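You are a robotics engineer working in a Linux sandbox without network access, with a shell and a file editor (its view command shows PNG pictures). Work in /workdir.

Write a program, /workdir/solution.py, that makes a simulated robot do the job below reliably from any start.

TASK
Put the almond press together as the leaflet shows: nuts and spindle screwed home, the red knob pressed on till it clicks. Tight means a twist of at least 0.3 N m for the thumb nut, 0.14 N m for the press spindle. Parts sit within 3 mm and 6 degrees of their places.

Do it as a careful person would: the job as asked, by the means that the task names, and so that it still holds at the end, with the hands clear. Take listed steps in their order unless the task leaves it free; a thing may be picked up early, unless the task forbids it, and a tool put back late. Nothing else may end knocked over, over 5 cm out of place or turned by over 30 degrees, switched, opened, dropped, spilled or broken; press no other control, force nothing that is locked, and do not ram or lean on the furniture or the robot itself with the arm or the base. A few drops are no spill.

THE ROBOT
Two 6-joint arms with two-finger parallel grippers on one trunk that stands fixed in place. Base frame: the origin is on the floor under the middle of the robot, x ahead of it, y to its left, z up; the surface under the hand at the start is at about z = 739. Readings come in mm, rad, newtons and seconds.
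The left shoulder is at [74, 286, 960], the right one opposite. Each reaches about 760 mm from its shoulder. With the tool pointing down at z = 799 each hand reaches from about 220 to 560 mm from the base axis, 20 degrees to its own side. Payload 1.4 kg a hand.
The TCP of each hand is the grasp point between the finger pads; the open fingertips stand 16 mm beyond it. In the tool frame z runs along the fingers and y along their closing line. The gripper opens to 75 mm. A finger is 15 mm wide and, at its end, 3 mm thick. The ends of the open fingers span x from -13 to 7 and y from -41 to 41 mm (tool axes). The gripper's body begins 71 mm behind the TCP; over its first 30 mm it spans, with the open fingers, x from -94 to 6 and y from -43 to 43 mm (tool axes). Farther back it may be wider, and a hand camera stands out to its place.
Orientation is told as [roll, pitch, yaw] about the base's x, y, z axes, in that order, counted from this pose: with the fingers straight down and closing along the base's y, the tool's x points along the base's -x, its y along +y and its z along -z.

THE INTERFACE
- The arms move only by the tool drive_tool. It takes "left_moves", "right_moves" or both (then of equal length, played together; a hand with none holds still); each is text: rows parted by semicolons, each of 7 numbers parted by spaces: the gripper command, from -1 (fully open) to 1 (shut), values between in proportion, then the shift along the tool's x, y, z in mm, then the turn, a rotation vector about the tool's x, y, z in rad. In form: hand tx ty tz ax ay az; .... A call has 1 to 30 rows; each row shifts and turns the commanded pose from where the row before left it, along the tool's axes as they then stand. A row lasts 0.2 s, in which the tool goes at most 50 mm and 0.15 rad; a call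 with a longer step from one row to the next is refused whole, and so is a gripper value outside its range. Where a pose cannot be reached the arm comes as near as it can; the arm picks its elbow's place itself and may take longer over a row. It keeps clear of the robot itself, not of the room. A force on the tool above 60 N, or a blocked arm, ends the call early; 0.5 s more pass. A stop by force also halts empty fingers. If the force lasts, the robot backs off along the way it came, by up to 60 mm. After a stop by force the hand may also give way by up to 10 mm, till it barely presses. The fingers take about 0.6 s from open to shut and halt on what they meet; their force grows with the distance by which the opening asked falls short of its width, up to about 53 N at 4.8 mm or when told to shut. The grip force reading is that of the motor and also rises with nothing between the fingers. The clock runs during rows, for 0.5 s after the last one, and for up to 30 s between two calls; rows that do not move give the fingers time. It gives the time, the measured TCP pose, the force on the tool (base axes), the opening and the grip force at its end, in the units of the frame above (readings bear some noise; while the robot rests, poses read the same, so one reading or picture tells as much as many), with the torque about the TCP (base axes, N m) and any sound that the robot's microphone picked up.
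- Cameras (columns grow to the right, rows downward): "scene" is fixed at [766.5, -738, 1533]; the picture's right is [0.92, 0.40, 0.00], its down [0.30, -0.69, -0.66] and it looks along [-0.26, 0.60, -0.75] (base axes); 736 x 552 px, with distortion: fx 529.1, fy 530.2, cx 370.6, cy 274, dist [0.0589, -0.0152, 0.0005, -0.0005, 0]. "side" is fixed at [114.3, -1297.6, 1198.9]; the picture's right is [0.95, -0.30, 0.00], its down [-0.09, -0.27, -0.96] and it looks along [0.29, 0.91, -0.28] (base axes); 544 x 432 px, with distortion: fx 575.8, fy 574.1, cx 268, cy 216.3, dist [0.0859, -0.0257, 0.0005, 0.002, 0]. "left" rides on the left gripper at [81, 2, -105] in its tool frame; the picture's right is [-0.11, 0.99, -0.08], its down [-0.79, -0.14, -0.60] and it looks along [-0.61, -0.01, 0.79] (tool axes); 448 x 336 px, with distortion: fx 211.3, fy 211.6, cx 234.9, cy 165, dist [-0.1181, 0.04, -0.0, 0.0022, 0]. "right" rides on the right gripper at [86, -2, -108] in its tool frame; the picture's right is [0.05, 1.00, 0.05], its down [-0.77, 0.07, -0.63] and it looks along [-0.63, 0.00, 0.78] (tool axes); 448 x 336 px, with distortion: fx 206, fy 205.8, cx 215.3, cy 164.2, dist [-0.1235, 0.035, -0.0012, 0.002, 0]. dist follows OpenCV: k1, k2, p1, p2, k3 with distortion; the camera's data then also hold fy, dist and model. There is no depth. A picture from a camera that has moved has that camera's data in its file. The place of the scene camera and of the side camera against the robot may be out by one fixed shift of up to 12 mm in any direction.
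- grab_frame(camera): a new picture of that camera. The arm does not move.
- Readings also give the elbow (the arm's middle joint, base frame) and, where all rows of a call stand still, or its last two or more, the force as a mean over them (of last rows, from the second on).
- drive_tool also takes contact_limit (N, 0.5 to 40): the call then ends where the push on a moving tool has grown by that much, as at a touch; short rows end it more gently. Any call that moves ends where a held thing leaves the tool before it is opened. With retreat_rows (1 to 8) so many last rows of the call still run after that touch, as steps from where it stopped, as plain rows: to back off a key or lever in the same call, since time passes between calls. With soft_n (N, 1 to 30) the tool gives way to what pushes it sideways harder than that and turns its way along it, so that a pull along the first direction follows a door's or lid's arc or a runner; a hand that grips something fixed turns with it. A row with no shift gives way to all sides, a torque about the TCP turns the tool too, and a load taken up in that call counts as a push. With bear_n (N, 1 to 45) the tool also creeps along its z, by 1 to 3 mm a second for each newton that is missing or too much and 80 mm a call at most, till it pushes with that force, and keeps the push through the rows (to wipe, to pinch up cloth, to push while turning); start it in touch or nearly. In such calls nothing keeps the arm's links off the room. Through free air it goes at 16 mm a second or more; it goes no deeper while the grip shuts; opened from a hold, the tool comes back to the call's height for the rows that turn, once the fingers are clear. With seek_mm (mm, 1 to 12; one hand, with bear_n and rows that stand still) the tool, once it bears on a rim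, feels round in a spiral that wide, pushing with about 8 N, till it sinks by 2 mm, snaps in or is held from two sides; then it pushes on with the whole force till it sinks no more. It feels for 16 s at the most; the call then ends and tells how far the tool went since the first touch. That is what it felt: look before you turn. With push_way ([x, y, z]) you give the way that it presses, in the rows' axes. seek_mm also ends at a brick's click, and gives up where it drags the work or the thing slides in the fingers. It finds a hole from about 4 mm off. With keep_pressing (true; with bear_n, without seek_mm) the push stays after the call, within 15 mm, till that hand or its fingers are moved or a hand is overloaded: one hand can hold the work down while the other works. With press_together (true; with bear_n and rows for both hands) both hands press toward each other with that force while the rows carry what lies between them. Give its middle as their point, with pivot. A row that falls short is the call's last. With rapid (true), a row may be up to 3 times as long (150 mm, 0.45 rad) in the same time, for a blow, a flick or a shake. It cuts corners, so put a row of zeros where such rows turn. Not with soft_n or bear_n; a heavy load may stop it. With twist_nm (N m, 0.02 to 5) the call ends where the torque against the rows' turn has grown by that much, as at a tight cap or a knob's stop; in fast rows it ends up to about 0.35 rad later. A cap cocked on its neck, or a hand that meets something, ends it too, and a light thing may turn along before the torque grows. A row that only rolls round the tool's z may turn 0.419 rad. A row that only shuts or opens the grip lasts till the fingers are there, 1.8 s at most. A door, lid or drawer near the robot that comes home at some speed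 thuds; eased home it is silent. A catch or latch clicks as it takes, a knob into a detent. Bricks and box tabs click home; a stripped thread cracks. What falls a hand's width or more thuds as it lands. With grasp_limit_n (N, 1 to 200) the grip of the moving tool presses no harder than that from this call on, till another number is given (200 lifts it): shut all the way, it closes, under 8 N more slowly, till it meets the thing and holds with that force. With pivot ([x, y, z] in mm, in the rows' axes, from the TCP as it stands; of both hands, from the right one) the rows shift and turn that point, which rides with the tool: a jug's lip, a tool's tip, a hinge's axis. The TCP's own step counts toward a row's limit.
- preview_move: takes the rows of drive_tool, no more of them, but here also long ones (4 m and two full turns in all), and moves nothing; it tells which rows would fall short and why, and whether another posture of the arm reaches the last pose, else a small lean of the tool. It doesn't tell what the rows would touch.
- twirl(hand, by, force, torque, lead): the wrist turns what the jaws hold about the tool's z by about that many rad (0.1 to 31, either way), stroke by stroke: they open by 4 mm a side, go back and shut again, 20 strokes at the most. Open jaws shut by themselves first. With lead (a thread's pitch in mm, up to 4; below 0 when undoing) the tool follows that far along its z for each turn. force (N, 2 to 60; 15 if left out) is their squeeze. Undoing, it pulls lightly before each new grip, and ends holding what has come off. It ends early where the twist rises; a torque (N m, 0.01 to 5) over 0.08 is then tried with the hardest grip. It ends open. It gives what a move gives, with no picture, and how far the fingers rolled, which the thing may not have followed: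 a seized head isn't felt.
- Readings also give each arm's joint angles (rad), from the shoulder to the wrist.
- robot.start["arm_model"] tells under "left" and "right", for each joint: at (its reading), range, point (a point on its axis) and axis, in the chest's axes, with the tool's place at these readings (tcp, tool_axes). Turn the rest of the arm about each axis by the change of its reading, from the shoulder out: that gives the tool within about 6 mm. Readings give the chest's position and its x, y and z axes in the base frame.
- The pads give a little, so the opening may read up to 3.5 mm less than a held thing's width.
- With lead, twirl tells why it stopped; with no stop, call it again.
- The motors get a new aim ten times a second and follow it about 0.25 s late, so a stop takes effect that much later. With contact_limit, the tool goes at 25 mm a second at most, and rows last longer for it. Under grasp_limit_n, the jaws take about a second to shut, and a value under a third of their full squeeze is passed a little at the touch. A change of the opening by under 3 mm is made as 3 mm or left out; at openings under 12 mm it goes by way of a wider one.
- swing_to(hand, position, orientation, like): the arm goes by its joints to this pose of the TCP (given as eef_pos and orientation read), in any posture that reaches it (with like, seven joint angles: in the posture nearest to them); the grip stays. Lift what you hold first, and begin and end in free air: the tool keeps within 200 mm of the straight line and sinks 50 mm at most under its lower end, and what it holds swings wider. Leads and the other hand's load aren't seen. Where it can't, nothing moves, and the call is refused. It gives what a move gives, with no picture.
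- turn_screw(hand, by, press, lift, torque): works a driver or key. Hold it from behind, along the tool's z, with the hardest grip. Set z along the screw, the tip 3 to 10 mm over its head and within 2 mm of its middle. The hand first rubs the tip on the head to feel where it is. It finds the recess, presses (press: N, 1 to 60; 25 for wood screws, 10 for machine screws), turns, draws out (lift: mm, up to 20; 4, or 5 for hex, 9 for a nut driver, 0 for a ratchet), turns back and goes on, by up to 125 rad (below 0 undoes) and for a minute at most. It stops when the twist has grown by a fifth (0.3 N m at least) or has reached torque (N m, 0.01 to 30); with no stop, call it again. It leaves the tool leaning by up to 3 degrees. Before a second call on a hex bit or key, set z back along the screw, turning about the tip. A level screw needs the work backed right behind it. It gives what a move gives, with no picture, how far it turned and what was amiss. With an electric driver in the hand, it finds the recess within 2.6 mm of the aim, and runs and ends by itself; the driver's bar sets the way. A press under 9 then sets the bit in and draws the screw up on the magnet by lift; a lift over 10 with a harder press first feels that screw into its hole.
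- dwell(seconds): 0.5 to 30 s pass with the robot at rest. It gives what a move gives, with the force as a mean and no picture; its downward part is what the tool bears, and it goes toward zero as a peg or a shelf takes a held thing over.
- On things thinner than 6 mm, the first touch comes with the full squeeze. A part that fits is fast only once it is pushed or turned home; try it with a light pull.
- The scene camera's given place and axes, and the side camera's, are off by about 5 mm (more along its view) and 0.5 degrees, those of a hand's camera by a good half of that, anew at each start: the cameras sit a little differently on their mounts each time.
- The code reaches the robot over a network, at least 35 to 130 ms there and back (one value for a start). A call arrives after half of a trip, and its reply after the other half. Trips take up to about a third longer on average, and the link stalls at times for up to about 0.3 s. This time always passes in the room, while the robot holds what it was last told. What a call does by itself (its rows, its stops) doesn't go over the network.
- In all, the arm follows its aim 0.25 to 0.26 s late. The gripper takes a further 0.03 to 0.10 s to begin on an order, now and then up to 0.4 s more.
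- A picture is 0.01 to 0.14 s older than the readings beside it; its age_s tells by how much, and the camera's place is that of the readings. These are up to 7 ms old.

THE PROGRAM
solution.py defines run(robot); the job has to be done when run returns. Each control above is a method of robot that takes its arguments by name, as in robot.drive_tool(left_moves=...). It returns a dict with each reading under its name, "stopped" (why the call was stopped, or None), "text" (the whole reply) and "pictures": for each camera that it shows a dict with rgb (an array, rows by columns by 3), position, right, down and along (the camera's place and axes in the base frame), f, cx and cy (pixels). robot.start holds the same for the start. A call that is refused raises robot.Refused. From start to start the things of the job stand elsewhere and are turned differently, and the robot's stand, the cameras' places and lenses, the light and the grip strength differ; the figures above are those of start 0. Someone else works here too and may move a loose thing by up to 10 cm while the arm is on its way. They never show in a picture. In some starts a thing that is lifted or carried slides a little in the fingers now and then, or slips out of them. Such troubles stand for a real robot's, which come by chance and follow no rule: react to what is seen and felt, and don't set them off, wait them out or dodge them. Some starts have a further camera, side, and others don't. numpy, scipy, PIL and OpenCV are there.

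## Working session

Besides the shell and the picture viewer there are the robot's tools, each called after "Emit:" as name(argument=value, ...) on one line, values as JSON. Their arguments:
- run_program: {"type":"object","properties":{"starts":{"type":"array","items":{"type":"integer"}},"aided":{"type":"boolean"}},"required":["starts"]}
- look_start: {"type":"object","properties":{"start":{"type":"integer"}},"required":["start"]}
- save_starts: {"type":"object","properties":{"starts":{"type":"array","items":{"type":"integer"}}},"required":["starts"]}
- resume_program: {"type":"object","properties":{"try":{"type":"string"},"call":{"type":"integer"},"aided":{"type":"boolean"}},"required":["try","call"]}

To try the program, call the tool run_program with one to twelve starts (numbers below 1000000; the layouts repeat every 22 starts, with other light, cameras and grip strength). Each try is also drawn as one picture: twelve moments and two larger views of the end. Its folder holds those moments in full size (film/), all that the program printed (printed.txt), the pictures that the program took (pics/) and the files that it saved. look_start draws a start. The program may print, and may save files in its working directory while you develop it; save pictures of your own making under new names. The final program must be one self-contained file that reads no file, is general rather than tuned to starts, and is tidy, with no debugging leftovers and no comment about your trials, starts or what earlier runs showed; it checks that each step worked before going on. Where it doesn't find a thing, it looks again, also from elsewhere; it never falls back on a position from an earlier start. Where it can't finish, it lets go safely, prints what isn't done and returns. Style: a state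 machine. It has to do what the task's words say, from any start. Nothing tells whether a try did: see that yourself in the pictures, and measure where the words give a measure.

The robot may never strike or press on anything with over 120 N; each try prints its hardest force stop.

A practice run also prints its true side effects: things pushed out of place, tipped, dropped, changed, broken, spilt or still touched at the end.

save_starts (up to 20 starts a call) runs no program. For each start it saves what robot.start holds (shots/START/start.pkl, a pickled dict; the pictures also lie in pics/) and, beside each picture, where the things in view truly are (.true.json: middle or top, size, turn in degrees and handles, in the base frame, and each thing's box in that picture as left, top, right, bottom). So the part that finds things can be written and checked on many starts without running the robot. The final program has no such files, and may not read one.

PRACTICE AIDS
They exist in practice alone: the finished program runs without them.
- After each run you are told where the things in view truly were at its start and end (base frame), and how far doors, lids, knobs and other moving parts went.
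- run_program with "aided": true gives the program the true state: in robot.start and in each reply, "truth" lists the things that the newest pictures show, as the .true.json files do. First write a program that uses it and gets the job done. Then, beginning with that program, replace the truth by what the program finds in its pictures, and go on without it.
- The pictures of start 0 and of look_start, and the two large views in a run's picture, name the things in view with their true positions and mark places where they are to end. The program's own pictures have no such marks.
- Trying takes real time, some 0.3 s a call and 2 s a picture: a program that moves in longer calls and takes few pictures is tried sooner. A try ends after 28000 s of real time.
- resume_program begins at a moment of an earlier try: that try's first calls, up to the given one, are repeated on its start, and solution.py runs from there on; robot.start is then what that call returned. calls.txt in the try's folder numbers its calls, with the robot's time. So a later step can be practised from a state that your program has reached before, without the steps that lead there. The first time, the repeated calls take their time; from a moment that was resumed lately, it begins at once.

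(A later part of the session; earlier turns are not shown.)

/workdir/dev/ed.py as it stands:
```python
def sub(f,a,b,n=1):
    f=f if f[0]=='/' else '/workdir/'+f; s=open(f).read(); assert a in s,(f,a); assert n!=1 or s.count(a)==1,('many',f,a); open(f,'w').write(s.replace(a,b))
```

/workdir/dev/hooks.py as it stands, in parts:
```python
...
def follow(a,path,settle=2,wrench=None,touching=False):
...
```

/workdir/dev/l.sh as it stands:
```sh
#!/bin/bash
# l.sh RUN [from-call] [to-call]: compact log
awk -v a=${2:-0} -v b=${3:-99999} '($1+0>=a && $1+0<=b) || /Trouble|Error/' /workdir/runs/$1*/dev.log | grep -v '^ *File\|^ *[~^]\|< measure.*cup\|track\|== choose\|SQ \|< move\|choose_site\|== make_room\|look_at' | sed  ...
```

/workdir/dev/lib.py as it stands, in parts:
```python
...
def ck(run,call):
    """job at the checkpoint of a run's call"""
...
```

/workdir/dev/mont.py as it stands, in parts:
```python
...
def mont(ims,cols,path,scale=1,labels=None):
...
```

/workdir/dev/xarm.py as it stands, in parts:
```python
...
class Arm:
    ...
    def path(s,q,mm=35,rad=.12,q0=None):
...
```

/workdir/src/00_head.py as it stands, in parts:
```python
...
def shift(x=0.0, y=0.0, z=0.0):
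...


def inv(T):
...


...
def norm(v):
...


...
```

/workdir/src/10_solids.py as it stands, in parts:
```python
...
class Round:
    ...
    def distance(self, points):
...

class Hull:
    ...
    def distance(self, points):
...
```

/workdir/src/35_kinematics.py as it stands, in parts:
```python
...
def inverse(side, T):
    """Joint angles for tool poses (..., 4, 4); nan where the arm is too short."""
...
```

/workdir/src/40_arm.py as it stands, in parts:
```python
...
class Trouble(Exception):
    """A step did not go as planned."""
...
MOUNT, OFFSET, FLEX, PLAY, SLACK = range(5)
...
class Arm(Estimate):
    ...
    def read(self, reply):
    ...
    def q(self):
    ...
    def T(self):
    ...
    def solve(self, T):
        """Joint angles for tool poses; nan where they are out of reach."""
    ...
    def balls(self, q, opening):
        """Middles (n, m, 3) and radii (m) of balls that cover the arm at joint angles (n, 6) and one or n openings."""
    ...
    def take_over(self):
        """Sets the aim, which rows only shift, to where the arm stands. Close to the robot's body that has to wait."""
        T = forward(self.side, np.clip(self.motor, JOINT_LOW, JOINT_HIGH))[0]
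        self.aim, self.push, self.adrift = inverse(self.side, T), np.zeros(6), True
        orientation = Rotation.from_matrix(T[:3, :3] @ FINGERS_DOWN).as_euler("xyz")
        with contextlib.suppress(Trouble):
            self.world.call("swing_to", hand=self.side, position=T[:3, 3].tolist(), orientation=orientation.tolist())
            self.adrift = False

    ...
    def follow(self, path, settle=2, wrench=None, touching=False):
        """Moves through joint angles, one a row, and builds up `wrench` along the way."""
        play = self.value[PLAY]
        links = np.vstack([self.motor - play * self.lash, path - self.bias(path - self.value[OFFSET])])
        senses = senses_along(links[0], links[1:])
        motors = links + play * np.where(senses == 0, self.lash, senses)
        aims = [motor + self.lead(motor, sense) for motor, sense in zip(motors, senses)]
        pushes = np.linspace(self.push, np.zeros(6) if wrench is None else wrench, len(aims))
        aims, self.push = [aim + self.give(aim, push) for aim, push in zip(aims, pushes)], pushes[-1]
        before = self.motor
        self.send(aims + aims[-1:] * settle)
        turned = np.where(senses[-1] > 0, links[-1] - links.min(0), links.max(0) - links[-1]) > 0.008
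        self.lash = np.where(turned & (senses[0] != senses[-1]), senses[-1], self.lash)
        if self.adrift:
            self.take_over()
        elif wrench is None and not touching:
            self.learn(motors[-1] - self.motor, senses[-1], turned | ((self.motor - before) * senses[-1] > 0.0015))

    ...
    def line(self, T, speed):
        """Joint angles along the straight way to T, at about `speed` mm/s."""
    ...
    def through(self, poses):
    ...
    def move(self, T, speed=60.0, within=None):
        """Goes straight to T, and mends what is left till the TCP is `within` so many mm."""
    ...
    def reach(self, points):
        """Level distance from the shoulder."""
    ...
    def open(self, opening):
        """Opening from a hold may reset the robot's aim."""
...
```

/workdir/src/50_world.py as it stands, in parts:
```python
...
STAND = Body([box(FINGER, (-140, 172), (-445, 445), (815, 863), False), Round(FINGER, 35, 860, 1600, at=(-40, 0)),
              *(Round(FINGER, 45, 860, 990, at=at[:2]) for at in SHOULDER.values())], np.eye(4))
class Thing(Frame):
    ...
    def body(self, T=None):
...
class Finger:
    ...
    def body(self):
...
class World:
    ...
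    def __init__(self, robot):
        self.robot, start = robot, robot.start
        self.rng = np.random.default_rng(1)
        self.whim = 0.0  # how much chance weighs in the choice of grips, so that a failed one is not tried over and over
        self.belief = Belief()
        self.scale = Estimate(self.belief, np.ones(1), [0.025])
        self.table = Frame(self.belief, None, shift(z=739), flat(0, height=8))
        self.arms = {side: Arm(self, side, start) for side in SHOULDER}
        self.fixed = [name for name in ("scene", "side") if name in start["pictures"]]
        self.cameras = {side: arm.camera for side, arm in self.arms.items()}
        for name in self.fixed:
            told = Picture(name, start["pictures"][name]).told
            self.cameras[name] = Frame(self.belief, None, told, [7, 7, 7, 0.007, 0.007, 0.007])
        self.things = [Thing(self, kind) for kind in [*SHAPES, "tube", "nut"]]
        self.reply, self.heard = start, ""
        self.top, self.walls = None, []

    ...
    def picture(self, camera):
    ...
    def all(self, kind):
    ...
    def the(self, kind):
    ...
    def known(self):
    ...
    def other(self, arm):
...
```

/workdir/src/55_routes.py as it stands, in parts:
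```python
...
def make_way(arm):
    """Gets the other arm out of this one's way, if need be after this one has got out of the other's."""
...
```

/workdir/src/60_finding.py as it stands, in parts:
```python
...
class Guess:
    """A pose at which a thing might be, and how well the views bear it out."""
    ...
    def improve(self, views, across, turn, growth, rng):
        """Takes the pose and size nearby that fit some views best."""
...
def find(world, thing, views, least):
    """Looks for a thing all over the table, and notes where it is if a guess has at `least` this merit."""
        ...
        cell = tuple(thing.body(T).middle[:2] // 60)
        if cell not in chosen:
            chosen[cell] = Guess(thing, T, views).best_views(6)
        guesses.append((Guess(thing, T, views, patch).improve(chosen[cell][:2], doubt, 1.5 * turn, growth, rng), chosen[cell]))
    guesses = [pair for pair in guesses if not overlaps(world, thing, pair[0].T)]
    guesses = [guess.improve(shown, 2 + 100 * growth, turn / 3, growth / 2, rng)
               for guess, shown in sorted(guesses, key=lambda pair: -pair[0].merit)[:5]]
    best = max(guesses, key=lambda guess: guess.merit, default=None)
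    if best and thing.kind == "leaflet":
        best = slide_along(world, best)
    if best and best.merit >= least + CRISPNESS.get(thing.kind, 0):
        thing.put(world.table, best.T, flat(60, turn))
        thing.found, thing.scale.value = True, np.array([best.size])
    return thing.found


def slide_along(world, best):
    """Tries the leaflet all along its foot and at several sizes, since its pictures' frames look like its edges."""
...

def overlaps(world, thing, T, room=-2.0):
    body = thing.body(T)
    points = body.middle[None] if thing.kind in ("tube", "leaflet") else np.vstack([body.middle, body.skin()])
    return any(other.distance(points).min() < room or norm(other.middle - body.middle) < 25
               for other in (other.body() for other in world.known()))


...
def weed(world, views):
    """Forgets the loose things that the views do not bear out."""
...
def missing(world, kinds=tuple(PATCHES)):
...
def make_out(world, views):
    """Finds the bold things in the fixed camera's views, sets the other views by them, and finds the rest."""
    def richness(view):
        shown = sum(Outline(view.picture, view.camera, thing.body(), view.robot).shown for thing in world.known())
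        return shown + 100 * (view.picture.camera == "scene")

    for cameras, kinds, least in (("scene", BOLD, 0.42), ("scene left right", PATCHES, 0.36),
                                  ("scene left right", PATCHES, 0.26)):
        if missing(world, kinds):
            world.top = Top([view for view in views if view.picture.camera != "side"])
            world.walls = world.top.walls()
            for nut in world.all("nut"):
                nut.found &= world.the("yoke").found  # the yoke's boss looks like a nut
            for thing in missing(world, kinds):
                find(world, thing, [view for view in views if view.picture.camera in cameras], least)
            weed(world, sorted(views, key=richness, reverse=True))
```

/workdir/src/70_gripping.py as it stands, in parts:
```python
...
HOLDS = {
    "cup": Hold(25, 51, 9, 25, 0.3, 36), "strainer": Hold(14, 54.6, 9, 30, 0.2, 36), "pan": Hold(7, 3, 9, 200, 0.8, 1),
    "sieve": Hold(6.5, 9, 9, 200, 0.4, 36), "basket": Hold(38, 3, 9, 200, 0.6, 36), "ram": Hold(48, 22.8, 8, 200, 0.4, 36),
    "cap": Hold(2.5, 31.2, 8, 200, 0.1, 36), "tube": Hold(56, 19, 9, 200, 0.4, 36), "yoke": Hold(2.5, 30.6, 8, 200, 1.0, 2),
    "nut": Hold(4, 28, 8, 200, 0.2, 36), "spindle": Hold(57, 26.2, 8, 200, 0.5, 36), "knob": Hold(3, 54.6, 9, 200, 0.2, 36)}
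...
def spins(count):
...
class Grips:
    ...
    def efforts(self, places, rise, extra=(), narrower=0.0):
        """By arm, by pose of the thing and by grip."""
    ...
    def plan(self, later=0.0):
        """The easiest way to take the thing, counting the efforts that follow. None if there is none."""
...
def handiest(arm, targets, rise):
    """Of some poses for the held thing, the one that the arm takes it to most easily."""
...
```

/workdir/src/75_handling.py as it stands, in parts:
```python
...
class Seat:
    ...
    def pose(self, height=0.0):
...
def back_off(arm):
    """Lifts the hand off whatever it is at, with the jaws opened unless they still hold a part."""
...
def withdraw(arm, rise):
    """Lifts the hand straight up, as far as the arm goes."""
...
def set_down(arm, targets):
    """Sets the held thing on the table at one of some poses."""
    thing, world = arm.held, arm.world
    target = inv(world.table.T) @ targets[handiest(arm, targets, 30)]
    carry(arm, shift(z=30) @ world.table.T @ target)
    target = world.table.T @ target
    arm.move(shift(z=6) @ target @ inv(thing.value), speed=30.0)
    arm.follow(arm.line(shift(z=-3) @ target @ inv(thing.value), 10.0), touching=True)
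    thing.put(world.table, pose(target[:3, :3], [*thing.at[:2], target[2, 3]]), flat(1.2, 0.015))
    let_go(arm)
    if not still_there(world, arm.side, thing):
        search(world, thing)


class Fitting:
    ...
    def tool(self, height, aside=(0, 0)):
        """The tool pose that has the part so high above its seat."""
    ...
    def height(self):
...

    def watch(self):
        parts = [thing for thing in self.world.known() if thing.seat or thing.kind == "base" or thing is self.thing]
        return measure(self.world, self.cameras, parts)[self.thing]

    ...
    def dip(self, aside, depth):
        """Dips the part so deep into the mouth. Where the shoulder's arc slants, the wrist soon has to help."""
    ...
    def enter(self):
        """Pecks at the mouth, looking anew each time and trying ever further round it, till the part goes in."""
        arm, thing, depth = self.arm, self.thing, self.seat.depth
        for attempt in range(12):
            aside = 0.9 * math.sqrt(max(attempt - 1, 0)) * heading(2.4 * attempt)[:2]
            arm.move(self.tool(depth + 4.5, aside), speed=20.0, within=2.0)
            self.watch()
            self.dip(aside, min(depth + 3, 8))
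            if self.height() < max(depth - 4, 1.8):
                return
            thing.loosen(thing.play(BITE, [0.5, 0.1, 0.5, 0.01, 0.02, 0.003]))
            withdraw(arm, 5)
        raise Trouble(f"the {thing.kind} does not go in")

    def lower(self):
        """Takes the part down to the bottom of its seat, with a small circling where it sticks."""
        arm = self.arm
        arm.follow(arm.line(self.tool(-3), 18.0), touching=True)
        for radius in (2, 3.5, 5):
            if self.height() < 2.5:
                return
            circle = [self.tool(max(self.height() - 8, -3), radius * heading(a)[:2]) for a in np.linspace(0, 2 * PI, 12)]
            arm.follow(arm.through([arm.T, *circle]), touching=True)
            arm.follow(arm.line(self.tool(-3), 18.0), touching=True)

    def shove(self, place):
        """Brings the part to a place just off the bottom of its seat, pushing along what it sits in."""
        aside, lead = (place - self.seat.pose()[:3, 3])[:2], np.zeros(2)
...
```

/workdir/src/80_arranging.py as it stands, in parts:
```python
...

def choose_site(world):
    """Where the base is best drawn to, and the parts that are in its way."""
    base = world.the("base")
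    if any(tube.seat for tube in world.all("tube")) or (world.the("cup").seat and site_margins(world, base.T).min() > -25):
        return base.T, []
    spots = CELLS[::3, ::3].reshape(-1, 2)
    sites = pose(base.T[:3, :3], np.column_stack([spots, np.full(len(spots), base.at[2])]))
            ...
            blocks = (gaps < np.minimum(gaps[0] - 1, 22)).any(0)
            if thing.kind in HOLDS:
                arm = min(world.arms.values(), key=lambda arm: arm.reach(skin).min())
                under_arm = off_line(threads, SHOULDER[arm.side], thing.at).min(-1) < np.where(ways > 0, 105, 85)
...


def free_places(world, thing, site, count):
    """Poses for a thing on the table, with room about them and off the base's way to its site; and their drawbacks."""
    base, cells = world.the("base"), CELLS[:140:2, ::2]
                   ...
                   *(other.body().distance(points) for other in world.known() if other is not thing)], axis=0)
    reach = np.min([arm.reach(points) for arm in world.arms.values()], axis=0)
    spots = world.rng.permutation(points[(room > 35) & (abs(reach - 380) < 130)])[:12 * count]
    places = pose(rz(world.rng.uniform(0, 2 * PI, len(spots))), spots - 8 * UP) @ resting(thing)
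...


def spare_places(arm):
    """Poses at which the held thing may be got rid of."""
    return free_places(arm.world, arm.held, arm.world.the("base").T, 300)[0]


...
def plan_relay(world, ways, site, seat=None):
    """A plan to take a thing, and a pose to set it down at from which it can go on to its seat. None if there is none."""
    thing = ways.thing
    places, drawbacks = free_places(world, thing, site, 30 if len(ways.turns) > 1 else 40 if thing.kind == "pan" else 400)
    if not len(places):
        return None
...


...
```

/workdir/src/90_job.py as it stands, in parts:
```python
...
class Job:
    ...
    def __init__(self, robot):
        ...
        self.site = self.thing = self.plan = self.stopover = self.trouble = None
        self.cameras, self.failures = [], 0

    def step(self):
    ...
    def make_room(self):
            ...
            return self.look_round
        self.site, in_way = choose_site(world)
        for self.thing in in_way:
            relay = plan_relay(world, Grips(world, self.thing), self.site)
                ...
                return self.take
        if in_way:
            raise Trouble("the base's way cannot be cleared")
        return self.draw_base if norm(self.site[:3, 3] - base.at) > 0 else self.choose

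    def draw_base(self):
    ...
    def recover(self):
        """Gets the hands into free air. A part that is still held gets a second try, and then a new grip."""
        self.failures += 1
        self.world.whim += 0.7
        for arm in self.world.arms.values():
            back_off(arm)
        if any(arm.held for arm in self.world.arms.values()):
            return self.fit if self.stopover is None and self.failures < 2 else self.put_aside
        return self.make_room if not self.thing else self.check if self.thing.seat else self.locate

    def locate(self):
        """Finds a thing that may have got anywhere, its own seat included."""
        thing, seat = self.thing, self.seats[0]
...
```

```bash
cd /workdir && python3 - <<'E'
import sys; sys.path.insert(0,'dev')
from ed import sub
p='src/75_handling.py'
sub(p,'''    def watch(self):
''','''    def astray(self):
        return norm((self.thing.at - self.seat.pose()[:3, 3])[:2]) > 7

    def watch(self):
''')
sub(p,'''            arm.move(self.tool(depth + 4.5, aside), speed=20.0, within=2.0)
            self.watch()
            self.dip(aside, min(depth + 3, 8))
            if self.height() < max(depth - 4, 1.8):
                return
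''','''            if self.astray():
                withdraw(arm, max(depth + 14 - self.height(), 0))
                arm.move(self.tool(depth + 14, aside), speed=20.0, within=3.0)
            arm.move(self.tool(depth + 4.5, aside), speed=20.0, within=2.0)
            self.watch()
            if not self.astray():
                self.dip(aside, min(depth + 3, 8))
            if self.height() < max(depth - 4, 1.8) and not self.astray():
                return
''')
sub(p,'''            arm.follow(arm.through([arm.T, *circle]), touching=True)
            arm.follow(arm.line(self.tool(-3), 18.0), touching=True)
''','''            arm.follow(arm.through([arm.T, *circle]), touching=True)
            arm.follow(arm.line(self.tool(-3), 18.0), touching=True)
        if self.astray():
            raise Trouble(f"the {self.thing.kind} has gone down beside its seat")
''')
sub(p,'''    target = inv(world.table.T) @ targets[handiest(arm, targets, 30)]
''','''    target = inv(world.table.T) @ targets[handiest(arm, targets, 30)]
    make_way(arm)
''')
p='src/80_arranging.py'
sub(p,'''def choose_site(world):
    """Where the base is best drawn to, and the parts that are in its way."""''','''def choose_site(world, stuck=()):
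    """Where the base is best drawn to, and the parts that are in its way. Those that are `stuck` have to stay."""''')
sub(p,'''            if thing.kind in HOLDS:
                arm = min(''','''            if thing.kind in HOLDS and thing not in stuck:
                arm = min(''')
sub(p,'''def free_places(world, thing, site, count):
    """Poses for a thing on the table, with room about them and off the base's way to its site; and their drawbacks."""''',
'''def free_places(world, thing, arms, site, count):
    """Poses on the table for a thing, within reach, with room about them and off the base's way; and their drawbacks."""''')
sub(p,'''    reach = np.min([arm.reach(points) for arm in world.arms.values()], axis=0)
    spots = world.rng.permutation(points[(room > 35) & (abs(reach - 380) < 130)])[:12 * count]''',
'''    handy = np.any([abs(arm.reach(points) - 400) < 150 for arm in arms], axis=0)
    spots = world.rng.permutation(points[(room > 35) & handy])[:12 * count]''')
sub(p,'''free_places(arm.world, arm.held, arm.world.the("base").T, 300)''','''free_places(arm.world, arm.held, [arm], arm.world.the("base").T, 300)''')
sub(p,'''    thing = ways.thing
    places, drawbacks = free_places(world, thing, site, 30 if len(ways.turns) > 1 else 40 if thing.kind == "pan" else 400)
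''','''    thing, takers = ways.thing, [arm for arm, efforts in zip(ways.arms, ways.taking) if efforts.min() < np.inf]
    count = 30 if len(ways.turns) > 1 else 40 if thing.kind == "pan" else 400
    places, drawbacks = free_places(world, thing, takers, site, count)
''')
p='src/90_job.py'
sub(p,'''        self.cameras, self.failures = [], 0
''','''        self.cameras, self.stuck, self.failures = [], [], 0
''')
sub(p,'''        self.site, in_way = choose_site(world)
''','''        self.site, in_way = choose_site(world, self.stuck)
''')
sub(p,'''        if in_way:
            raise Trouble("the base's way cannot be cleared")
''','''        if in_way:
            self.stuck += in_way
            return self.make_room
''')
sub(p,'''        self.failures += 1
        self.world.whim += 0.7
''','''        self.failures += 1
        self.world.whim += 0.7
        self.stuck.clear()
''')
sub(p,'''        for arm in self.world.arms.values():
            with contextlib.suppress(Trouble):
                if arm.held:
                    set_down(arm, spare_places(arm))
            with contextlib.suppress(Trouble):
                back_off(arm)
                make_way(self.world.other(arm))
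''','''        """Sets down what is still held, gets both hands clear and tells what is left undone."""
        arms = list(self.world.arms.values())
        for arm in arms * 3:
            with contextlib.suppress(Trouble, ValueError):
                back_off(arm)
                if arm.held:
                    set_down(arm, spare_places(arm))
        for arm in arms:
            with contextlib.suppress(Trouble):
                make_way(arm)
''')
E
dev/l.sh 035_start116 118 140 | cut -c1-190; echo; dev/l.sh 035_start127 70 120 | sed 's/ F \[.*//' | cut -c1-170; echo;  dev/l.sh 035_start127 735 760 | cut -c1-190
```

```text
 118 242 < inspect (True, np.True_, 'miss', array([0.3, -0.1, 0.2, -0.2, 0.2, 0. ]), 'strainer lean 0.3 | relerr [-0.7 -0.1 0.2] tilt 0')
 118 242 == tick_off strainer (ck 115) 
 118 242 == glance_round (ck 115) 
 119 242 < glance_round 
 119 242 == take pan (ck 115) 
 124 260 < still_there (True, 'pan lean 0.0 | relerr [2.3 38.3 -1.3] tilt 0'
 128 268 == recover pan (ck 128) 
 128 268 > recover TROUBLE the jaws shut to 9.0 mm, not to 3
 133 274 == locate pan (ck 133) 
 133 274 > search pan
 139 288 < weed missing ['pan'] wrong []
 139 288 < weed missing [] wrong []
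 139 288 < search pan lean 0.0 | relerr [0.1 0.5 -1.5] tilt 0
 139 288 == take pan (ck 138) 

 70 181 < carry nut lean 0.4 | relerr [-0.4 0.5 0.4] tilt 1 q [0.5 1. 1.2 0.8 -0. -0. ]
 76 189 < still_there (True, 'nut lean 0.0 | relerr [-0.4 -0.4 -0.2] tilt 0'
 76 189 < set_down nut lean 0.0 | relerr [-0.4 -0.4 -0.2] tilt 0
 76 189 == draw_base nut (ck 75) 
 80 207 < still_there (True, 'base lean 0.0 | relerr [0.3 1.8 0.9] tilt 0'
 83 213 < grasp right miss [-0.5 0.6 0.5] open 34.7 tilt 50 q [0.9 1.1 1. 0.2 0.2 0.2]
 84 215 pull [-2.7 1.4 -0.6] tcp [493.9 194.3 832.6] ahead of goal [2.5 0.4 3. 0.5 -0.3 -0. ]
 85 216 pull [-4. 2.1 -0.9] tcp [491.2 195.9 829.9] ahead of goal [1.8 -0.7 0.4 0.4 0.4 -0.2]
 86 218 pull [-5.3 2.7 -1.2] tcp [486.2 198.6 832.1] ahead of goal [3.9 -1.9 2.6 1.2 0. -1.1]
 87 220 pull [-7.3 3.7 -1.6] tcp [477.2 203. 829.4] ahead of goal [-0.1 -0.1 -0.1 1. 1.1 -1.2]
 88 220 < measure base 0.86 base lean 0.0 | relerr [1. 3.2 0.7] tilt 0
 89 222 pull [-8. 4.2 -1.8] tcp [457.4 212.9 832.1] ahead of goal [-2.7 1.1 2.6 1.6 1.2 -1.8]
 90 222 < measure base 0.82 base lean 0.0 | relerr [3.1 0.3 0.7] tilt 0
 91 225 pull [-8. 4.4 -1.8] tcp [418.3 230. 832.4] ahead of goal [-4.2 -2.2 2.9 1.2 2.2 -2.4]
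 92 225 < measure base 0.83 base lean 0.0 | relerr [2.9 -1. 0.7] tilt 0
 93 228 pull [-7.8 5. -1.8] tcp [383.6 251.6 830.1] ahead of goal [3.3 -2.6 0.6 1.2 1.2 -2.9]
 94 228 < measure base 0.83 base lean 0.0 | relerr [2.8 -1. 0.8] tilt 0
 95 230 [drive_tool] right hand out of reach, approached as far as the arm can: row 4 (row 4: the arm would meet the robot's body; short by 6.0 mm and 0.0 rad)
 96 231 == recover base (ck 96) 
 96 231 > recover TROUBLE the right arm stopped: out of reach
 101 237 == locate base (ck 101) 
 101 237 > search base
 108 257 < weed missing ['base'] wrong []
 108 257 < weed missing [] wrong []
 108 257 < search base lean 0.0 | relerr [1.7 0.5 0.7] tilt 0
 108 257 == take cup (ck 107) 
 111 267 < still_there (True, 'cup lean 0.0 | relerr [0.3 3. 0.1] tilt 0'
 114 274 < grasp left miss [1.4 -0.9 1.1] open 52.6 tilt 20 q [1. 0.5 2. 0.3 -0.1 -0.2]
 115 276 == fit cup (ck 115) 
 116 276 < still_there (True, 'base lean 0.0 | relerr [1.6 -0.1 0.6] tilt 0'
 119 289 < carry cup lean 1.2 | relerr [-0.7 0.1 0.3] tilt 0 q [-0.2 0.1 2.4 0.3 -0.1 -0.4]

 737 1605 < tighten 0.53 left 0.1 true [932.0, 949.0] yaw 40.0 tilt 0 base [392.0, 271.0] -61.0
737 0.10 -0.04 0.25 0.25 0.49 0.49 0.53 0.53 0.63
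 738 1607 == tick_off nut (ck 738) 
 738 1607 == glance_round (ck 738) 
 739 1607 < glance_round 
 739 1607 == take spindle (ck 738) 
 742 1623 < still_there (True, 'spindle lean 81.7 | relerr [1.5 0.7 -1.3] tilt 82'
 744 1626 == recover spindle (ck 744) 
 744 1626 > recover TROUBLE the right arm is held back
 746 1628 == locate spindle (ck 746) 
 746 1628 > search spindle
 752 1643 < weed missing ['spindle'] wrong []
 752 1643 < weed missing [] wrong []
 752 1643 < search spindle lean 81.7 | relerr [-0. 0.5 -1.2] tilt 82
 752 1643 == take spindle (ck 751) 
 754 1656 < still_there (True, 'spindle lean 81.7 | relerr [1.3 0.3 -1.3] tilt 82'
 757 1662 < grasp right miss [0.1 0.6 0.3] open 26.5 tilt 4 q [0.3 0.7 1.7 0.7 0.1 1. ] F [-1.1 1. 2.9]
 758 1665 == put_aside spindle (ck 758) 
 760 1670 < carry spindle lean 82.1 | relerr [0.4 -1.3 -0.3] tilt 82 q [0.8 1. 1. 1. -0. 0.1]
```

```bash
cd /workdir && awk '$1==124' runs/035_start116/dev.log | cut -c1-100; awk '$1>=739 && $1<=744' runs/035_start127/dev.log | cut -c1-200 | tail -6; sed -n '740,745p' runs/035_start127/calls.txt; python3 - <<'E'
import sys,cv2; sys.path.insert(0,'/workdir/dev'); from mont import mont
import glob
fs=['runs/035_start116/ov0124_left.jpg','runs/035_start116/ov0124_right.jpg','runs/035_start127/ov0742_right.jpg']
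fs=[f for f in fs if glob.glob(f)]
mont([cv2.imread(f)[...,::-1] for f in fs],2,'/workdir/v/a.png',0.8,fs)
E
cat > /tmp/a.py <<'E'
exec(open('/workdir/dev/lib.py').read())
j=ck('035_start127',744)[0]; w=j.world; a=w.arms['right']
print(j.plan.cost,a.q.round(2),a.solve(j.thing.T@j.plan.grip).round(2),a.solve(shift(z=35)@j.thing.T@j.plan.grip).round(2),a.value[OFFSET].round(3),a.T[:3,3]-(j.thing.T@j.plan.grip)[:3,3])
m,r=a.balls(a.q[None],a.opening)
for t in w.known():
    d=t.body().distance(m[0])-r
    if d.min()<25: print(t.kind,d.min().round(1),d.argmin(),len(r))
print('stand',(STAND.distance(m[0])-r).min(),(STAND.distance(m[0])-r).argmin())
E
python3 /tmp/a.py
```

```text
 124   260  < track ('pan', 0.68)
 124   260 < still_there (True, 'pan at [329. 128. 739.] lean 0.0 | relerr [ 2.3 38.3 -1.3] tilt 0 y
 739  1607 == choose  (ck 738) cpu 99
 739  1607 == take spindle (ck 738) cpu 104
 742  1623  < track ('spindle', 0.62)
 742  1623 < still_there (True, 'spindle at [ 382. -113.  745.] lean 81.7 | relerr [ 1.5  0.7 -1.3] tilt 82 yaw -164.0/-40', 'size 1.037 level 740.1')
 744  1626 == recover spindle (ck 744) cpu 105
 744  1626 > recover TROUBLE the right arm is held back
740 1617.9 s drive_tool
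741 1623.3 s drive_tool
742 1623.5 s grab_frame
743 1625.6 s drive_tool
744 1626.4 s swing_to
745 1627.3 s swing_to
0.3839466853192417 [0.31 0.69 1.6  0.75 0.06 1.01] [0.31 0.75 1.7  0.66 0.05 1.01] [0.31 0.68 1.67 0.77 0.05 1.01] [-0.   -0.01  0.01  0.04  0.    0.02] [25.88  5.85 42.43]
spindle 18.9 0 75
stand 54.389186614821256 74
```

View /workdir/v/a.png

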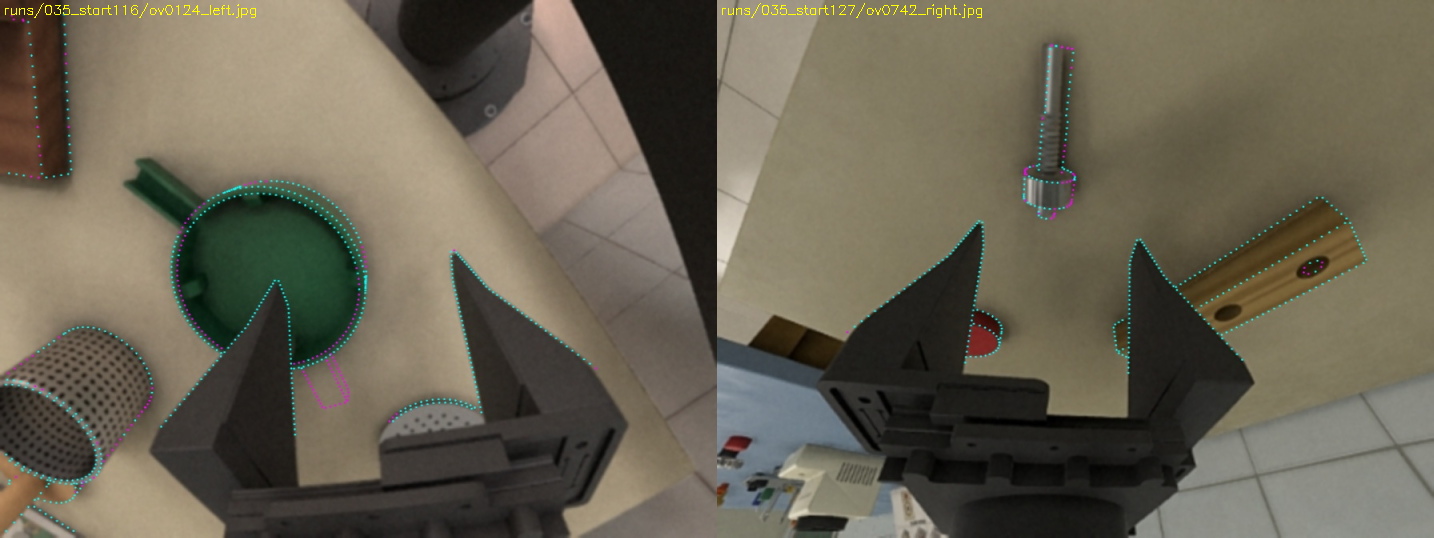

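```bash
cd /workdir && head -6 runs/035_start116/dev.log | cut -c1-150; cat > /tmp/a.py <<'E'
exec(open('/workdir/dev/lib.py').read())
for run,cs in (('035_start127',(738,744,758)),('035_start125',(822,834,866))):
  for c in cs:
    j=ck(run,c)[0]; w=j.world; a=w.arms['right']
    print(run,c,'lag',(a.extra_lag*1000).round().tolist(),'aim-motor',((a.aim-a.motor)*1000).round(),a.adrift,w.reply['right_ft_force'],a.q.round(2),w.arms['left'].q.round(2))
E
python3 /tmp/a.py; sed -n '1,23p;124,182p' src/60_finding.py
```

```text
   0     0 == look_round  (ck 0) cpu 0
  30    58  < weed missing ['leaflet', 'holder', 'tube', 'tube', 'ram', 'cap', 'sieve', 'basket', 'cup', 'spindle'] wrong ['pan']
  30    58  < weed missing ['basket'] wrong ['pan']
  30    58  < weed missing [] wrong ['pan']
  30    58 < survey size 1.031 level 736.1 base at [ 480. -174.  736.] lean 0.0 | relerr [ 2.  -0.7 -1.8] tilt 0 yaw 127.0/127
  30    58 == make_room  (ck 30) cpu 28
035_start127 738 lag [[-1.0, -8.0, 18.0, 3.0, -1.0, 16.0], [9.0, -21.0, 6.0, 6.0, -12.0, -8.0]] aim-motor [-11. -26.  27.  37.   5.   6.] False [-0.3, 0.0, -0.6] [-0.19 -0.29  1.77  1.28  0.01  0.01] [-0.08  0.56  1.15  1.43  0.   -1.58]
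035_start127 744 lag [[-1.0, -8.0, 30.0, -12.0, -1.0, 16.0], [8.0, -29.0, 6.0, 6.0, -19.0, 15.0]] aim-motor [ 2.  1.  1. -1. -2. -2.] False [-0.3, 0.1, 0.4] [0.31 0.69 1.6  0.75 0.06 1.01] [ 0.6  -0.3   1.77  1.31 -0.01 -0.01]
035_start127 758 lag [[-4.0, -8.0, -4.0, 4.0, 2.0, -0.0], [1.0, -7.0, -0.0, -5.0, -4.0, -1.0]] aim-motor [ -2. -44. -22.  16. -18.  16.] False [-1.1, -0.5, -5.7] [0.31 0.68 1.67 0.77 0.05 1.01] [ 0.6  -0.3   1.77  1.31 -0.01 -0.01]
035_start125 822 lag [[-5.0, -10.0, -2.0, 8.0, -11.0, 14.0], [10.0, -12.0, 5.0, 6.0, -8.0, -3.0]] aim-motor [-12. -26.  25.  37.   7.  13.] False [4.8, -1.6, 2.9] [-0.6  -0.28  1.77  1.28  0.01 -0.  ] [-0.26  0.45  1.26  1.46  0.   -1.57]
035_start125 834 lag [[15.0, -25.0, 24.0, -21.0, -22.0, 20.0], [30.0, -19.0, 29.0, -22.0, -8.0, 22.0]] aim-motor [ 25. -60.  21.  -6. -21.   7.] False [-0.6, 1.0, -5.9] [ 0.13  0.59  2.01  0.56 -0.46  1.55] [ 0.6  -0.3   1.78  1.3  -0.02  0.  ]
035_start125 866 lag [[-19.0, -12.0, -30.0, -30.0, -22.0, -19.0], [18.0, -19.0, -4.0, -22.0, 30.0, 1.0]] aim-motor [ -7.  29. -27.  29. -19. -16.] False [-7.0, -9.9, -5.4] [ 1.    0.63  1.08  0.35 -0.09 -0.07] [ 0.69 -0.08  1.72  1.32  0.89  1.32]
# ---------------------------------------------------------------- finding things

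CELL = 5.0
CELLS = np.stack(np.meshgrid(np.arange(80, 950, CELL), np.arange(-950, 850, CELL), indexing="ij"), -1)
TABLE_WIDTH, TABLE_DEPTH = 1300.0, 700.0
TONE_WEIGHTS = np.float32([1, 3, 2])
CORE = (abs(CELLS - [480, -50]) < [200, 480]).all(-1)

# For each kind, the boldest and largest first: the height and the half sides (or the radius) of the patch that it
# makes when seen from above, and the bearings to try it at.
ALL_ROUND = np.arange(24) * PI / 12
PATCHES = {
    "knob": (10, [27], [0]), "pan": (12, [46], ALL_ROUND), "yoke": (10, [94, 16], ALL_ROUND[:12]),
    "base": (30, [100, 100], ALL_ROUND), "leaflet": (0, [215, 70], np.radians(np.arange(-99, -80, 3))),
    "strainer": (18, [27], [0]), "holder": (20, [92, 28], ALL_ROUND[:12]), "tube": (0, [], [0]),
    "ram": (12, [33], [0]), "nut": (10, [14], [0]), "cap": (8, [16], [0]), "sieve": (3, [38], [0]),
    "basket": (30, [42], [0]), "cup": (20, [28], [0]), "spindle": (10, [40, 13], ALL_ROUND)}
BOLD = ("knob", "pan", "yoke", "base", "strainer", "nut")
CRISPNESS = {"leaflet": -1, "base": -0.05, "cap": 0.2, "knob": 0.1, "pan": 0.1, "sieve": 0.12, "basket": 0.06}
SPINDLE_LYING = shift(z=10.7) @ pose(ry(math.radians(81.7))) @ shift(z=-40)
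HOLDER_SEATS = [(x, 0, 4.8) for x in (-62.7, 0, 62.7)]


def likely_poses(world, views, kind):
    """Poses on the table at which a patch of this kind's colour and size stands out most."""
    height, halves, yaws = PATCHES[kind]
    like, seen = overhead(views, height, lambda view: view.likeness(SHAPES[kind][0].stuff))
    n = round(norm(halves) / CELL) + 6
    around = CELL * np.stack(np.mgrid[-n:n + 1, -n:n + 1], -1)
    resting = {"spindle": SPINDLE_LYING, "leaflet": shift(y=20 - halves[-1])}.get(kind, np.eye(4))
    on_top = world.top.inside(CELLS) > -25
    if kind == "leaflet":
        on_top, yaws = (world.top.inside(CELLS) > 100) & (world.top.inside(CELLS - [450, 0]) > 0), yaws + world.top.yaw
    for yaw in yaws:
        local = around @ rz(yaw)[:2, :2]
        beyond = norm(around) - halves if len(halves) == 1 else (abs(local) - halves).max(-1)
        inner, outer = np.float32(beyond <= 1), np.float32((beyond > 1) & (beyond < 27))
        if kind == "leaflet":
            outer *= local[..., 1] < -20
        like_in, like_out, seen_in, seen_out = (cv2.filter2D(np.float32(cells), -1, kernel / kernel.sum())
                                                for cells in (like, seen) for kernel in (inner, outer))
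        merit = on_top * (like_in / (seen_in + 0.3) - (like_out + 0.02) / (seen_out + 0.05))
        for _ in range(8 if len(yaws) == 1 else 3 if kind == "spindle" else 1):
            spot = CELLS[np.unravel_index(merit.argmax(), merit.shape)]
            yield merit.max(), pose(rz(yaw), [*spot, world.level]) @ resting
            merit[norm(CELLS - spot) < 35] = 0


class Guess:
    """A pose at which a thing might be, and how well the views bear it out."""

    def __init__(self, thing, T, views, patch=0.0, size=None):
        self.thing, self.T, self.views, self.patch, self.merit = thing, T, views, patch, 0.0
        self.size = size or thing.scale.value[0]

    def outlines(self):
        body = Body(self.thing.body(self.T).solids, self.T, self.size)
        near = [view for view in self.views if view.picture.within(
            view.picture.project(apply(inv(view.camera), body.middle)), -0.5 * body.extent)]
        outlines = {view: Outline(view.picture, view.camera, body, view.known) for view in near}
        return {view: outline for view, outline in outlines.items() if outline.border.sum() >= 6}

    def best_views(self, count):
        outlines = self.outlines()
        return sorted(outlines, key=lambda view: -outlines[view].border.sum() * outlines[view].shown ** 2)[:count]

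    def improve(self, views, across, turn, growth, rng):
        """Takes the pose and size nearby that fit some views best."""
        self.views, self.merit = views, 0.0
        outlines = list(self.outlines().values())
        if outlines:
            sigmas = np.array([across, across, 0, 0, 0, turn, growth])
            modes = np.diag(sigmas)[:, sigmas > 0]
            motions = [np.dstack([outline.motion(self.T[:3, 3]), outline.growth(self.T[:3, 3])]) @ modes for outline in outlines]
            drawn = best_draw(outlines, motions, rng)
            self.T, self.size = nudge(self.T, modes[:6] @ drawn), self.size * (1 + modes[6] @ drawn)
            weights = np.array([outline.shown ** 2 for outline in outlines])
            merits = [outline.merit(motion @ drawn) for outline, motion in zip(outlines, motions)]
            self.merit = weights @ merits / (weights.sum() + 0.2) + 0.3 * self.patch
        return self
```

```bash
cd /workdir && python3 - <<'E'
import sys; sys.path.insert(0,'dev')
from ed import sub
p='src/60_finding.py'
sub(p,'''    if best and thing.kind == "leaflet":
        best = slide_along(world, best)
''','''    if best and thing.kind == "leaflet":
        best = slide_along(world, best)
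    if best and thing.kind == "pan":
        best = turn_spout(world, best)
''')
sub(p,'''def overlaps(''','''def turn_spout(world, best):
    """Tries the pan's spout all the way round, since some views hide it."""
    guesses = [Guess(best.thing, T, best.views, best.patch) for T in best.T @ spins(36)]
    return max((guess.improve(guess.views, 2, 0.05, 0, world.rng) for guess in guesses), key=lambda guess: guess.merit)


def overlaps(''')
sub(p,'''            for nut in world.all("nut"):
                nut.found &= world.the("yoke").found  # the yoke's boss looks like a nut
            for thing in missing(world, kinds):
                find(world, thing, [view for view in views if view.picture.camera in cameras], least)
            weed(world, sorted(views, key=richness, reverse=True))
''','''            for nut in world.all("nut"):
                nut.found &= world.the("yoke").found  # the yoke's boss looks like a nut
            for thing in missing(world, kinds):
                find(world, thing, [view for view in views if view.picture.camera in cameras], least)
            weed(world, sorted(views, key=richness, reverse=True))
            if cameras == "scene" and world.the("pan").parent is world.table:
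                world.the("pan").found = False  # one viewpoint does not tell how it is turned
''')
p='src/40_arm.py'
sub(p,'''        play = self.value[PLAY]
        links =''','''        if self.world.mover is not self:  # what the other arm did may have reset this one's aim
            self.take_over()
        play = self.value[PLAY]
        links =''')
sub(p,'''        self.aim, self.push, self.adrift = inverse(self.side, T), np.zeros(6), True
''','''        self.aim, self.push, self.adrift, self.world.mover = inverse(self.side, T), np.zeros(6), True, self
''')
p='src/50_world.py'
sub(p,'''        self.reply, self.heard = start, ""
''','''        self.reply, self.heard, self.mover = start, "", None
''')
E
cat dev/t_find.py; cat src/85_fastening.py
```

```text
exec(open('/workdir/dev/lib.py').read())
RUNS=['008_start66']+[f'007_start{i}' for i in range(45,50)]+[f'008_start{i}' for i in range(72,79)]+[f'009_start{i}' for i in range(79,86)]
RUNS=dict(enumerate(RUNS)); RUNS.update({int(p.split('start')[1][:-8]):p.split('/')[-2] for p in sorted(glob.glob('/workdir/runs/*/log.pkl')) if p.split('/')[-2]>='024'})
class Fake:
    Refused=ValueError
    def grab_frame(s,camera): return s.next
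def load(run):
    L=pickle.load(open(f'/workdir/runs/{run}/log.pkl','rb')); R=Fake(); R.start=L[0][2]; w=World(R); V=[]; TH=list(geo.truth(int(run.split('start')[1])%22))
    for n,k,r in L[1:]:
        if any(t['name']=='press spindle' for t in r.get('truth',[])): TH=[t for t in TH if t['name']!='press spindle']
        TH+=[t for t in r.get('truth',[]) if t['name'] not in [x['name'] for x in TH]]
        if n=='grab_frame':
            if 'pictures' not in r: break
            R.next=r; V.append(View(w,k['camera']))
        else: w.read(r)
    return w,V,TH
_find=find; GS=[]; _imp=Guess.improve
def imp(s,*a): _imp(s,*a); s.edge=s.merit-.3*s.patch; GS.append(s); return s
Guess.improve=imp
OUT=[]
def yawerr(t,T):
    if t.kind!='spindle': return 0
    return abs(wrap(bearing(T[:3,2])-np.radians([x for x in TH if x['name']=='press spindle'][0]['yaw'])))
def find(w,t,views,least):
    GS.clear(); r=_find(w,t,views,least); G=sorted(set(GS if t.kind=='leaflet' else GS[-5:]),key=lambda g:-g.merit)
    OUT.append((t.kind,least,len(views),r,[(norm(terr(t,TH,g.T)[:2]),getattr(g,'edge',0),g.patch,yawerr(t,g.T)) for g in G])); return r
if __name__=='__main__':
  for i in map(int,sys.argv[1:]):
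    OUT=[]; t0=time.time(); w,V,TH=load(RUNS[i]); make_out(w,V)
    b=[t for t in TH if t['name']=='press base'][0]
    E=np.array([terr(t,TH) for t in w.known() if t.kind!='leaflet'] or [[0,0,0]])
    print(i,f'{time.time()-t0:.0f}s ds {w.size-sum(b["size"])/584:.3f} z {w.level-b["foot_top_z"][0]:.1f} err',np.nanmedian(E,0)[:2].round(),np.nanstd(E,0)[:2].round(1),'leaf',terr(w.the('leaflet'),TH)[:2].round(),'%.2f %.2f'%(w.the('leaflet').scale.value[0],max([g[1] for o in OUT if o[0]=='leaflet' for g in o[4]]+[0])),'missing',[t.kind for t in w.things if not t.found],'wrong',[t.kind for t in w.known() if norm(terr(t,TH))>30+40*(t.kind=='leaflet')],'top %.0f %.0f %.0f'%(np.degrees(w.top.yaw),w.top.near,w.top.left),flush=True)
    w.robot=None
    for v in V: v.picture.slope_cache={}
    pickle.dump((w,V if i>30 else [],TH),open(f'/workdir/cache/d{i}.pkl','wb')); pickle.dump(OUT,open(f'/workdir/cache/o{i}.pkl','wb'))
# ---------------------------------------------------------------- screwing and pressing

# For each threaded part: where the pads bite on it, its pitch, its way from the thread's start to home,
# the twist (N m) that counts as tight, and the twist to stop at.
Thread = collections.namedtuple("Thread", "bite pitch travel tight enough")
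THREADED = {"nut": Thread(12.5, 1.25, 8.7, 0.3, 0.5), "spindle": Thread(63.5, 3.0, 9.5, 0.14, 0.3)}
STROKE = 1.7


class Screwing:
    """Turns a part down its thread from above, stroke by stroke."""

    def __init__(self, world, thing):
        self.world, self.thing, self.thread = world, thing, THREADED[thing.kind]
        self.arm = min(world.arms.values(), key=lambda arm: abs(arm.reach(thing.at) - 300))
        self.place, self.toward = thing.at, bearing(thing.at - SHOULDER[self.arm.side])
        self.gape = HOLDS[thing.kind].width + 20
        self.advance = self.thread.pitch * STROKE / PI

    def tool(self, roll, lift=0.0):
        """The tool's pose at a roll of the wrist, as upright as the wrist can bend and still give way."""
        R = hand_axes(self.toward, np.arange(0, 0.3, 0.004), roll)
        poses = pose(R, self.thing.at + UP * (self.thread.bite * self.world.size + lift) - R @ BITE)
        return poses[((self.arm.solve(poses) - self.arm.value[OFFSET])[:, 3] < JOINT_HIGH[3] - 0.04).argmax()]

    def left(self):
        """How far (mm) the part seems to be from home."""
        return self.thing.at[2] - self.thing.seat.pose(-self.thread.travel)[2, 3]

    def roll(self, end, step=0.125, way=np.zeros(3)):
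        start = self.angle()
        shares = np.linspace(0, 1, 2 + int(abs(end - start) / step))[1:]
        poses = [pose(p=share * way) @ self.tool(start + share * (end - start)) for share in shares]
        self.arm.follow(self.arm.through(poses), settle=0, touching=True)

    def angle(self):
        return rotvec(hand_axes(self.toward).T @ self.arm.T[:3, :3])[2]

    def twist(self):
        """The torque against the wrist's turn, with its own friction."""
        return self.world.reply[f"{self.arm.side}_wrist_torque"][2]

    def shut(self, squeeze):
        self.arm.shut(squeeze)
        if abs(self.arm.opening - HOLDS[self.thing.kind].width * self.world.size) > 4:
            raise Trouble(f"the jaws missed the {self.thing.kind}")

    def come(self):
        arm = self.arm
        make_way(arm)
        arm.asked = self.gape
        travel(arm, arm.through([self.tool(-STROKE, 25)])[0])
        watch_press(self.world, [arm.side, "scene"])
        arm.move(self.tool(-STROKE), speed=30.0, within=2.0)

    def go_back(self, sunk):
        """Lets go of the part, which should have gone down by so much, and winds the wrist back."""
        self.thing.correct(np.array([0, 0, -sunk, 0, 0, 0]))
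        self.thing.loosen(flat(0.1, height=0.3 * self.thread.pitch, tip=0.003))
        self.arm.open(self.gape)
        self.roll(-STROKE)
        watch_press(self.world, [self.arm.side], pushed=2.5)

    def stroke(self):
        """One quick turn of the wrist, with a squeeze so light that the pads slip once the part is home.

        A press that has crept away is drawn back meanwhile.
        """
        back = np.clip(self.place - self.thing.at, -6, 6)
        self.shut(14)
        with contextlib.suppress(Slip):
            self.roll(STROKE, way=np.array([*back[:2], -self.advance - 0.5]))
        self.go_back(self.advance)

    def tighten(self):
        """Turns in small steps with the hardest grip. Gives the greatest twist that the part has taken."""
        self.roll(0.1 - STROKE, 0.025)
        friction, most, asked, end = np.clip(self.twist(), 0.07, 0.15), 0.0, self.angle(), STROKE
        self.shut(HARDEST)
        with contextlib.suppress(Slip):
            while asked < end and most < self.thread.enough:
                asked += 0.035 if self.twist() - friction > 0.06 or asked < 0.25 - STROKE else 0.12
                self.roll(asked, 0.05)
                most = max(most, self.twist() - friction)
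                if most > 0.25:  # from here on the whole press might turn along
                    end = min(end, asked + 0.6)
            self.arm.relax()
        self.go_back(self.advance * (asked + STROKE) / (2 * STROKE))
        return most


def press_on(world, thing):
    """Presses a part down with the shut fingertips, harder and harder. True once it has clicked."""
    arm = min(world.arms.values(), key=lambda arm: arm.reach(thing.at))

    def tool(height):
        # At this tilt the push runs through the wrist.
        R = hand_axes(bearing(thing.at - SHOULDER[arm.side]), 0.17)
        return pose(R, thing.point(z=15)[:3, 3] + height * UP - R @ [6, 0, 15])

    make_way(arm)
    arm.asked = 8.0
    travel(arm, arm.through([tool(15)])[0])
    watch_press(world, [arm.side, "scene"])
    arm.move(tool(4), speed=20.0, within=2.0)
    arm.follow(arm.line(tool(-2), 10.0), touching=True)
    for force in range(8, 50, 8):
        if "snap" not in world.heard:
            arm.follow(arm.through([tool(-3)] * 4), wrench=np.array([0, 0, -force, 0, 0, 0]))
    arm.relax()
    withdraw(arm, 25)
    return "snap" in world.heard
```

```bash
cd /workdir; cat > dev/both.sh <<'E'
#!/bin/bash
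("$@" 116 124 118 119 114 91 94 95 96 104 107 0 1 2 3 4 5 6 7 8 > /tmp/a.txt 2>&1 &  "$@" 125 127 122 110 112 115 117 126 9 10 11 12 13 14 15 16 17 18 19 > /tmp/b.txt 2>&1; wait); cat /tmp/a.txt /tmp/b.txt
E
dev/both.sh python3 dev/t_find.py | sed 's/ top .*//; s/ err \[[^]]*\] \[[^]]*\]//'
```

```text
116 23s ds 0.006 z -3.1 leaf [-1. 11.] 0.94 0.44 missing [] wrong []
124 22s ds -0.002 z -3.0 leaf [nan nan] 0.93 0.45 missing [] wrong []
118 19s ds -0.001 z -1.0 leaf [-16. -11.] 0.95 0.24 missing [] wrong []
119 21s ds 0.005 z -4.0 leaf [nan nan] 0.98 0.46 missing [] wrong []
114 20s ds -0.007 z 3.5 leaf [nan nan] 0.94 0.59 missing [] wrong []
91 18s ds 0.008 z -3.2 leaf [nan nan] 1.02 0.36 missing [] wrong []
94 22s ds -0.001 z -1.3 leaf [-1. 11.] 0.94 0.49 missing ['spindle'] wrong []
95 26s ds 0.001 z -1.0 leaf [nan nan] 0.92 0.55 missing [] wrong []
96 19s ds -0.001 z -0.1 leaf [2. 1.] 1.05 0.36 missing [] wrong []
104 20s ds 0.005 z -4.8 leaf [nan nan] 0.92 0.52 missing [] wrong []
107 20s ds 0.009 z -3.5 leaf [nan nan] 0.94 0.52 missing [] wrong []
0 20s ds -0.002 z 0.0 leaf [ 6. -1.] 0.96 0.56 missing [] wrong []
1 20s ds -0.002 z -0.8 leaf [nan nan] 1.06 0.52 missing [] wrong []
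2 23s ds -0.001 z -1.6 leaf [ 0. 13.] 0.93 0.54 missing [] wrong []
3 19s ds 0.003 z -0.9 leaf [nan nan] 0.98 0.62 missing [] wrong []
4 19s ds -0.000 z -0.6 leaf [nan nan] 0.97 0.56 missing [] wrong []
5 19s ds 0.000 z 0.9 leaf [nan nan] 1.00 0.59 missing [] wrong []
6 24s ds -0.000 z -0.6 leaf [1. 2.] 0.98 0.52 missing [] wrong []
7 21s ds -0.000 z -1.3 leaf [-7.  6.] 0.91 0.49 missing [] wrong []
8 19s ds 0.005 z -4.6 leaf [-9.  6.] 1.03 0.53 missing [] wrong []
125 20s ds 0.010 z -4.6 leaf [nan nan] 0.90 0.48 missing [] wrong []
127 23s ds 0.004 z -1.2 leaf [nan nan] 0.93 0.54 missing [] wrong []
122 18s ds 0.002 z -1.2 leaf [nan nan] 0.99 0.51 missing [] wrong []
110 19s ds -0.004 z -1.1 leaf [nan nan] 0.96 0.54 missing [] wrong []
112 18s ds 0.005 z -3.9 leaf [nan nan] 0.94 0.52 missing [] wrong []
115 19s ds 0.000 z -1.2 leaf [nan nan] 0.96 0.51 missing [] wrong []
117 20s ds 0.000 z -0.3 leaf [nan nan] 0.93 0.51 missing [] wrong []
126 18s ds 0.009 z -6.5 leaf [nan nan] 0.91 0.54 missing [] wrong []
9 18s ds 0.005 z -3.9 leaf [nan nan] 0.98 0.51 missing [] wrong []
10 19s ds 0.010 z -4.3 leaf [nan nan] 0.94 0.60 missing [] wrong []
11 20s ds 0.011 z -4.3 leaf [nan nan] 0.97 0.43 missing [] wrong []
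12 20s ds 0.001 z -1.6 leaf [nan nan] 1.03 0.55 missing [] wrong []
13 18s ds -0.001 z -2.1 leaf [nan nan] 0.98 0.49 missing [] wrong []
14 21s ds -0.003 z -2.4 leaf [nan nan] 0.92 0.55 missing [] wrong []
15 22s ds 0.013 z -5.9 leaf [nan nan] 0.94 0.59 missing [] wrong []
16 18s ds 0.006 z -2.1 leaf [nan nan] 0.91 0.60 missing [] wrong []
17 18s ds -0.001 z -3.3 leaf [nan nan] 0.92 0.50 missing [] wrong []
18 22s ds 0.006 z -1.4 leaf [-6. 11.] 0.99 0.52 missing [] wrong []
19 21s ds 0.011 z -5.0 leaf [nan nan] 0.95 0.49 missing [] wrong []
```

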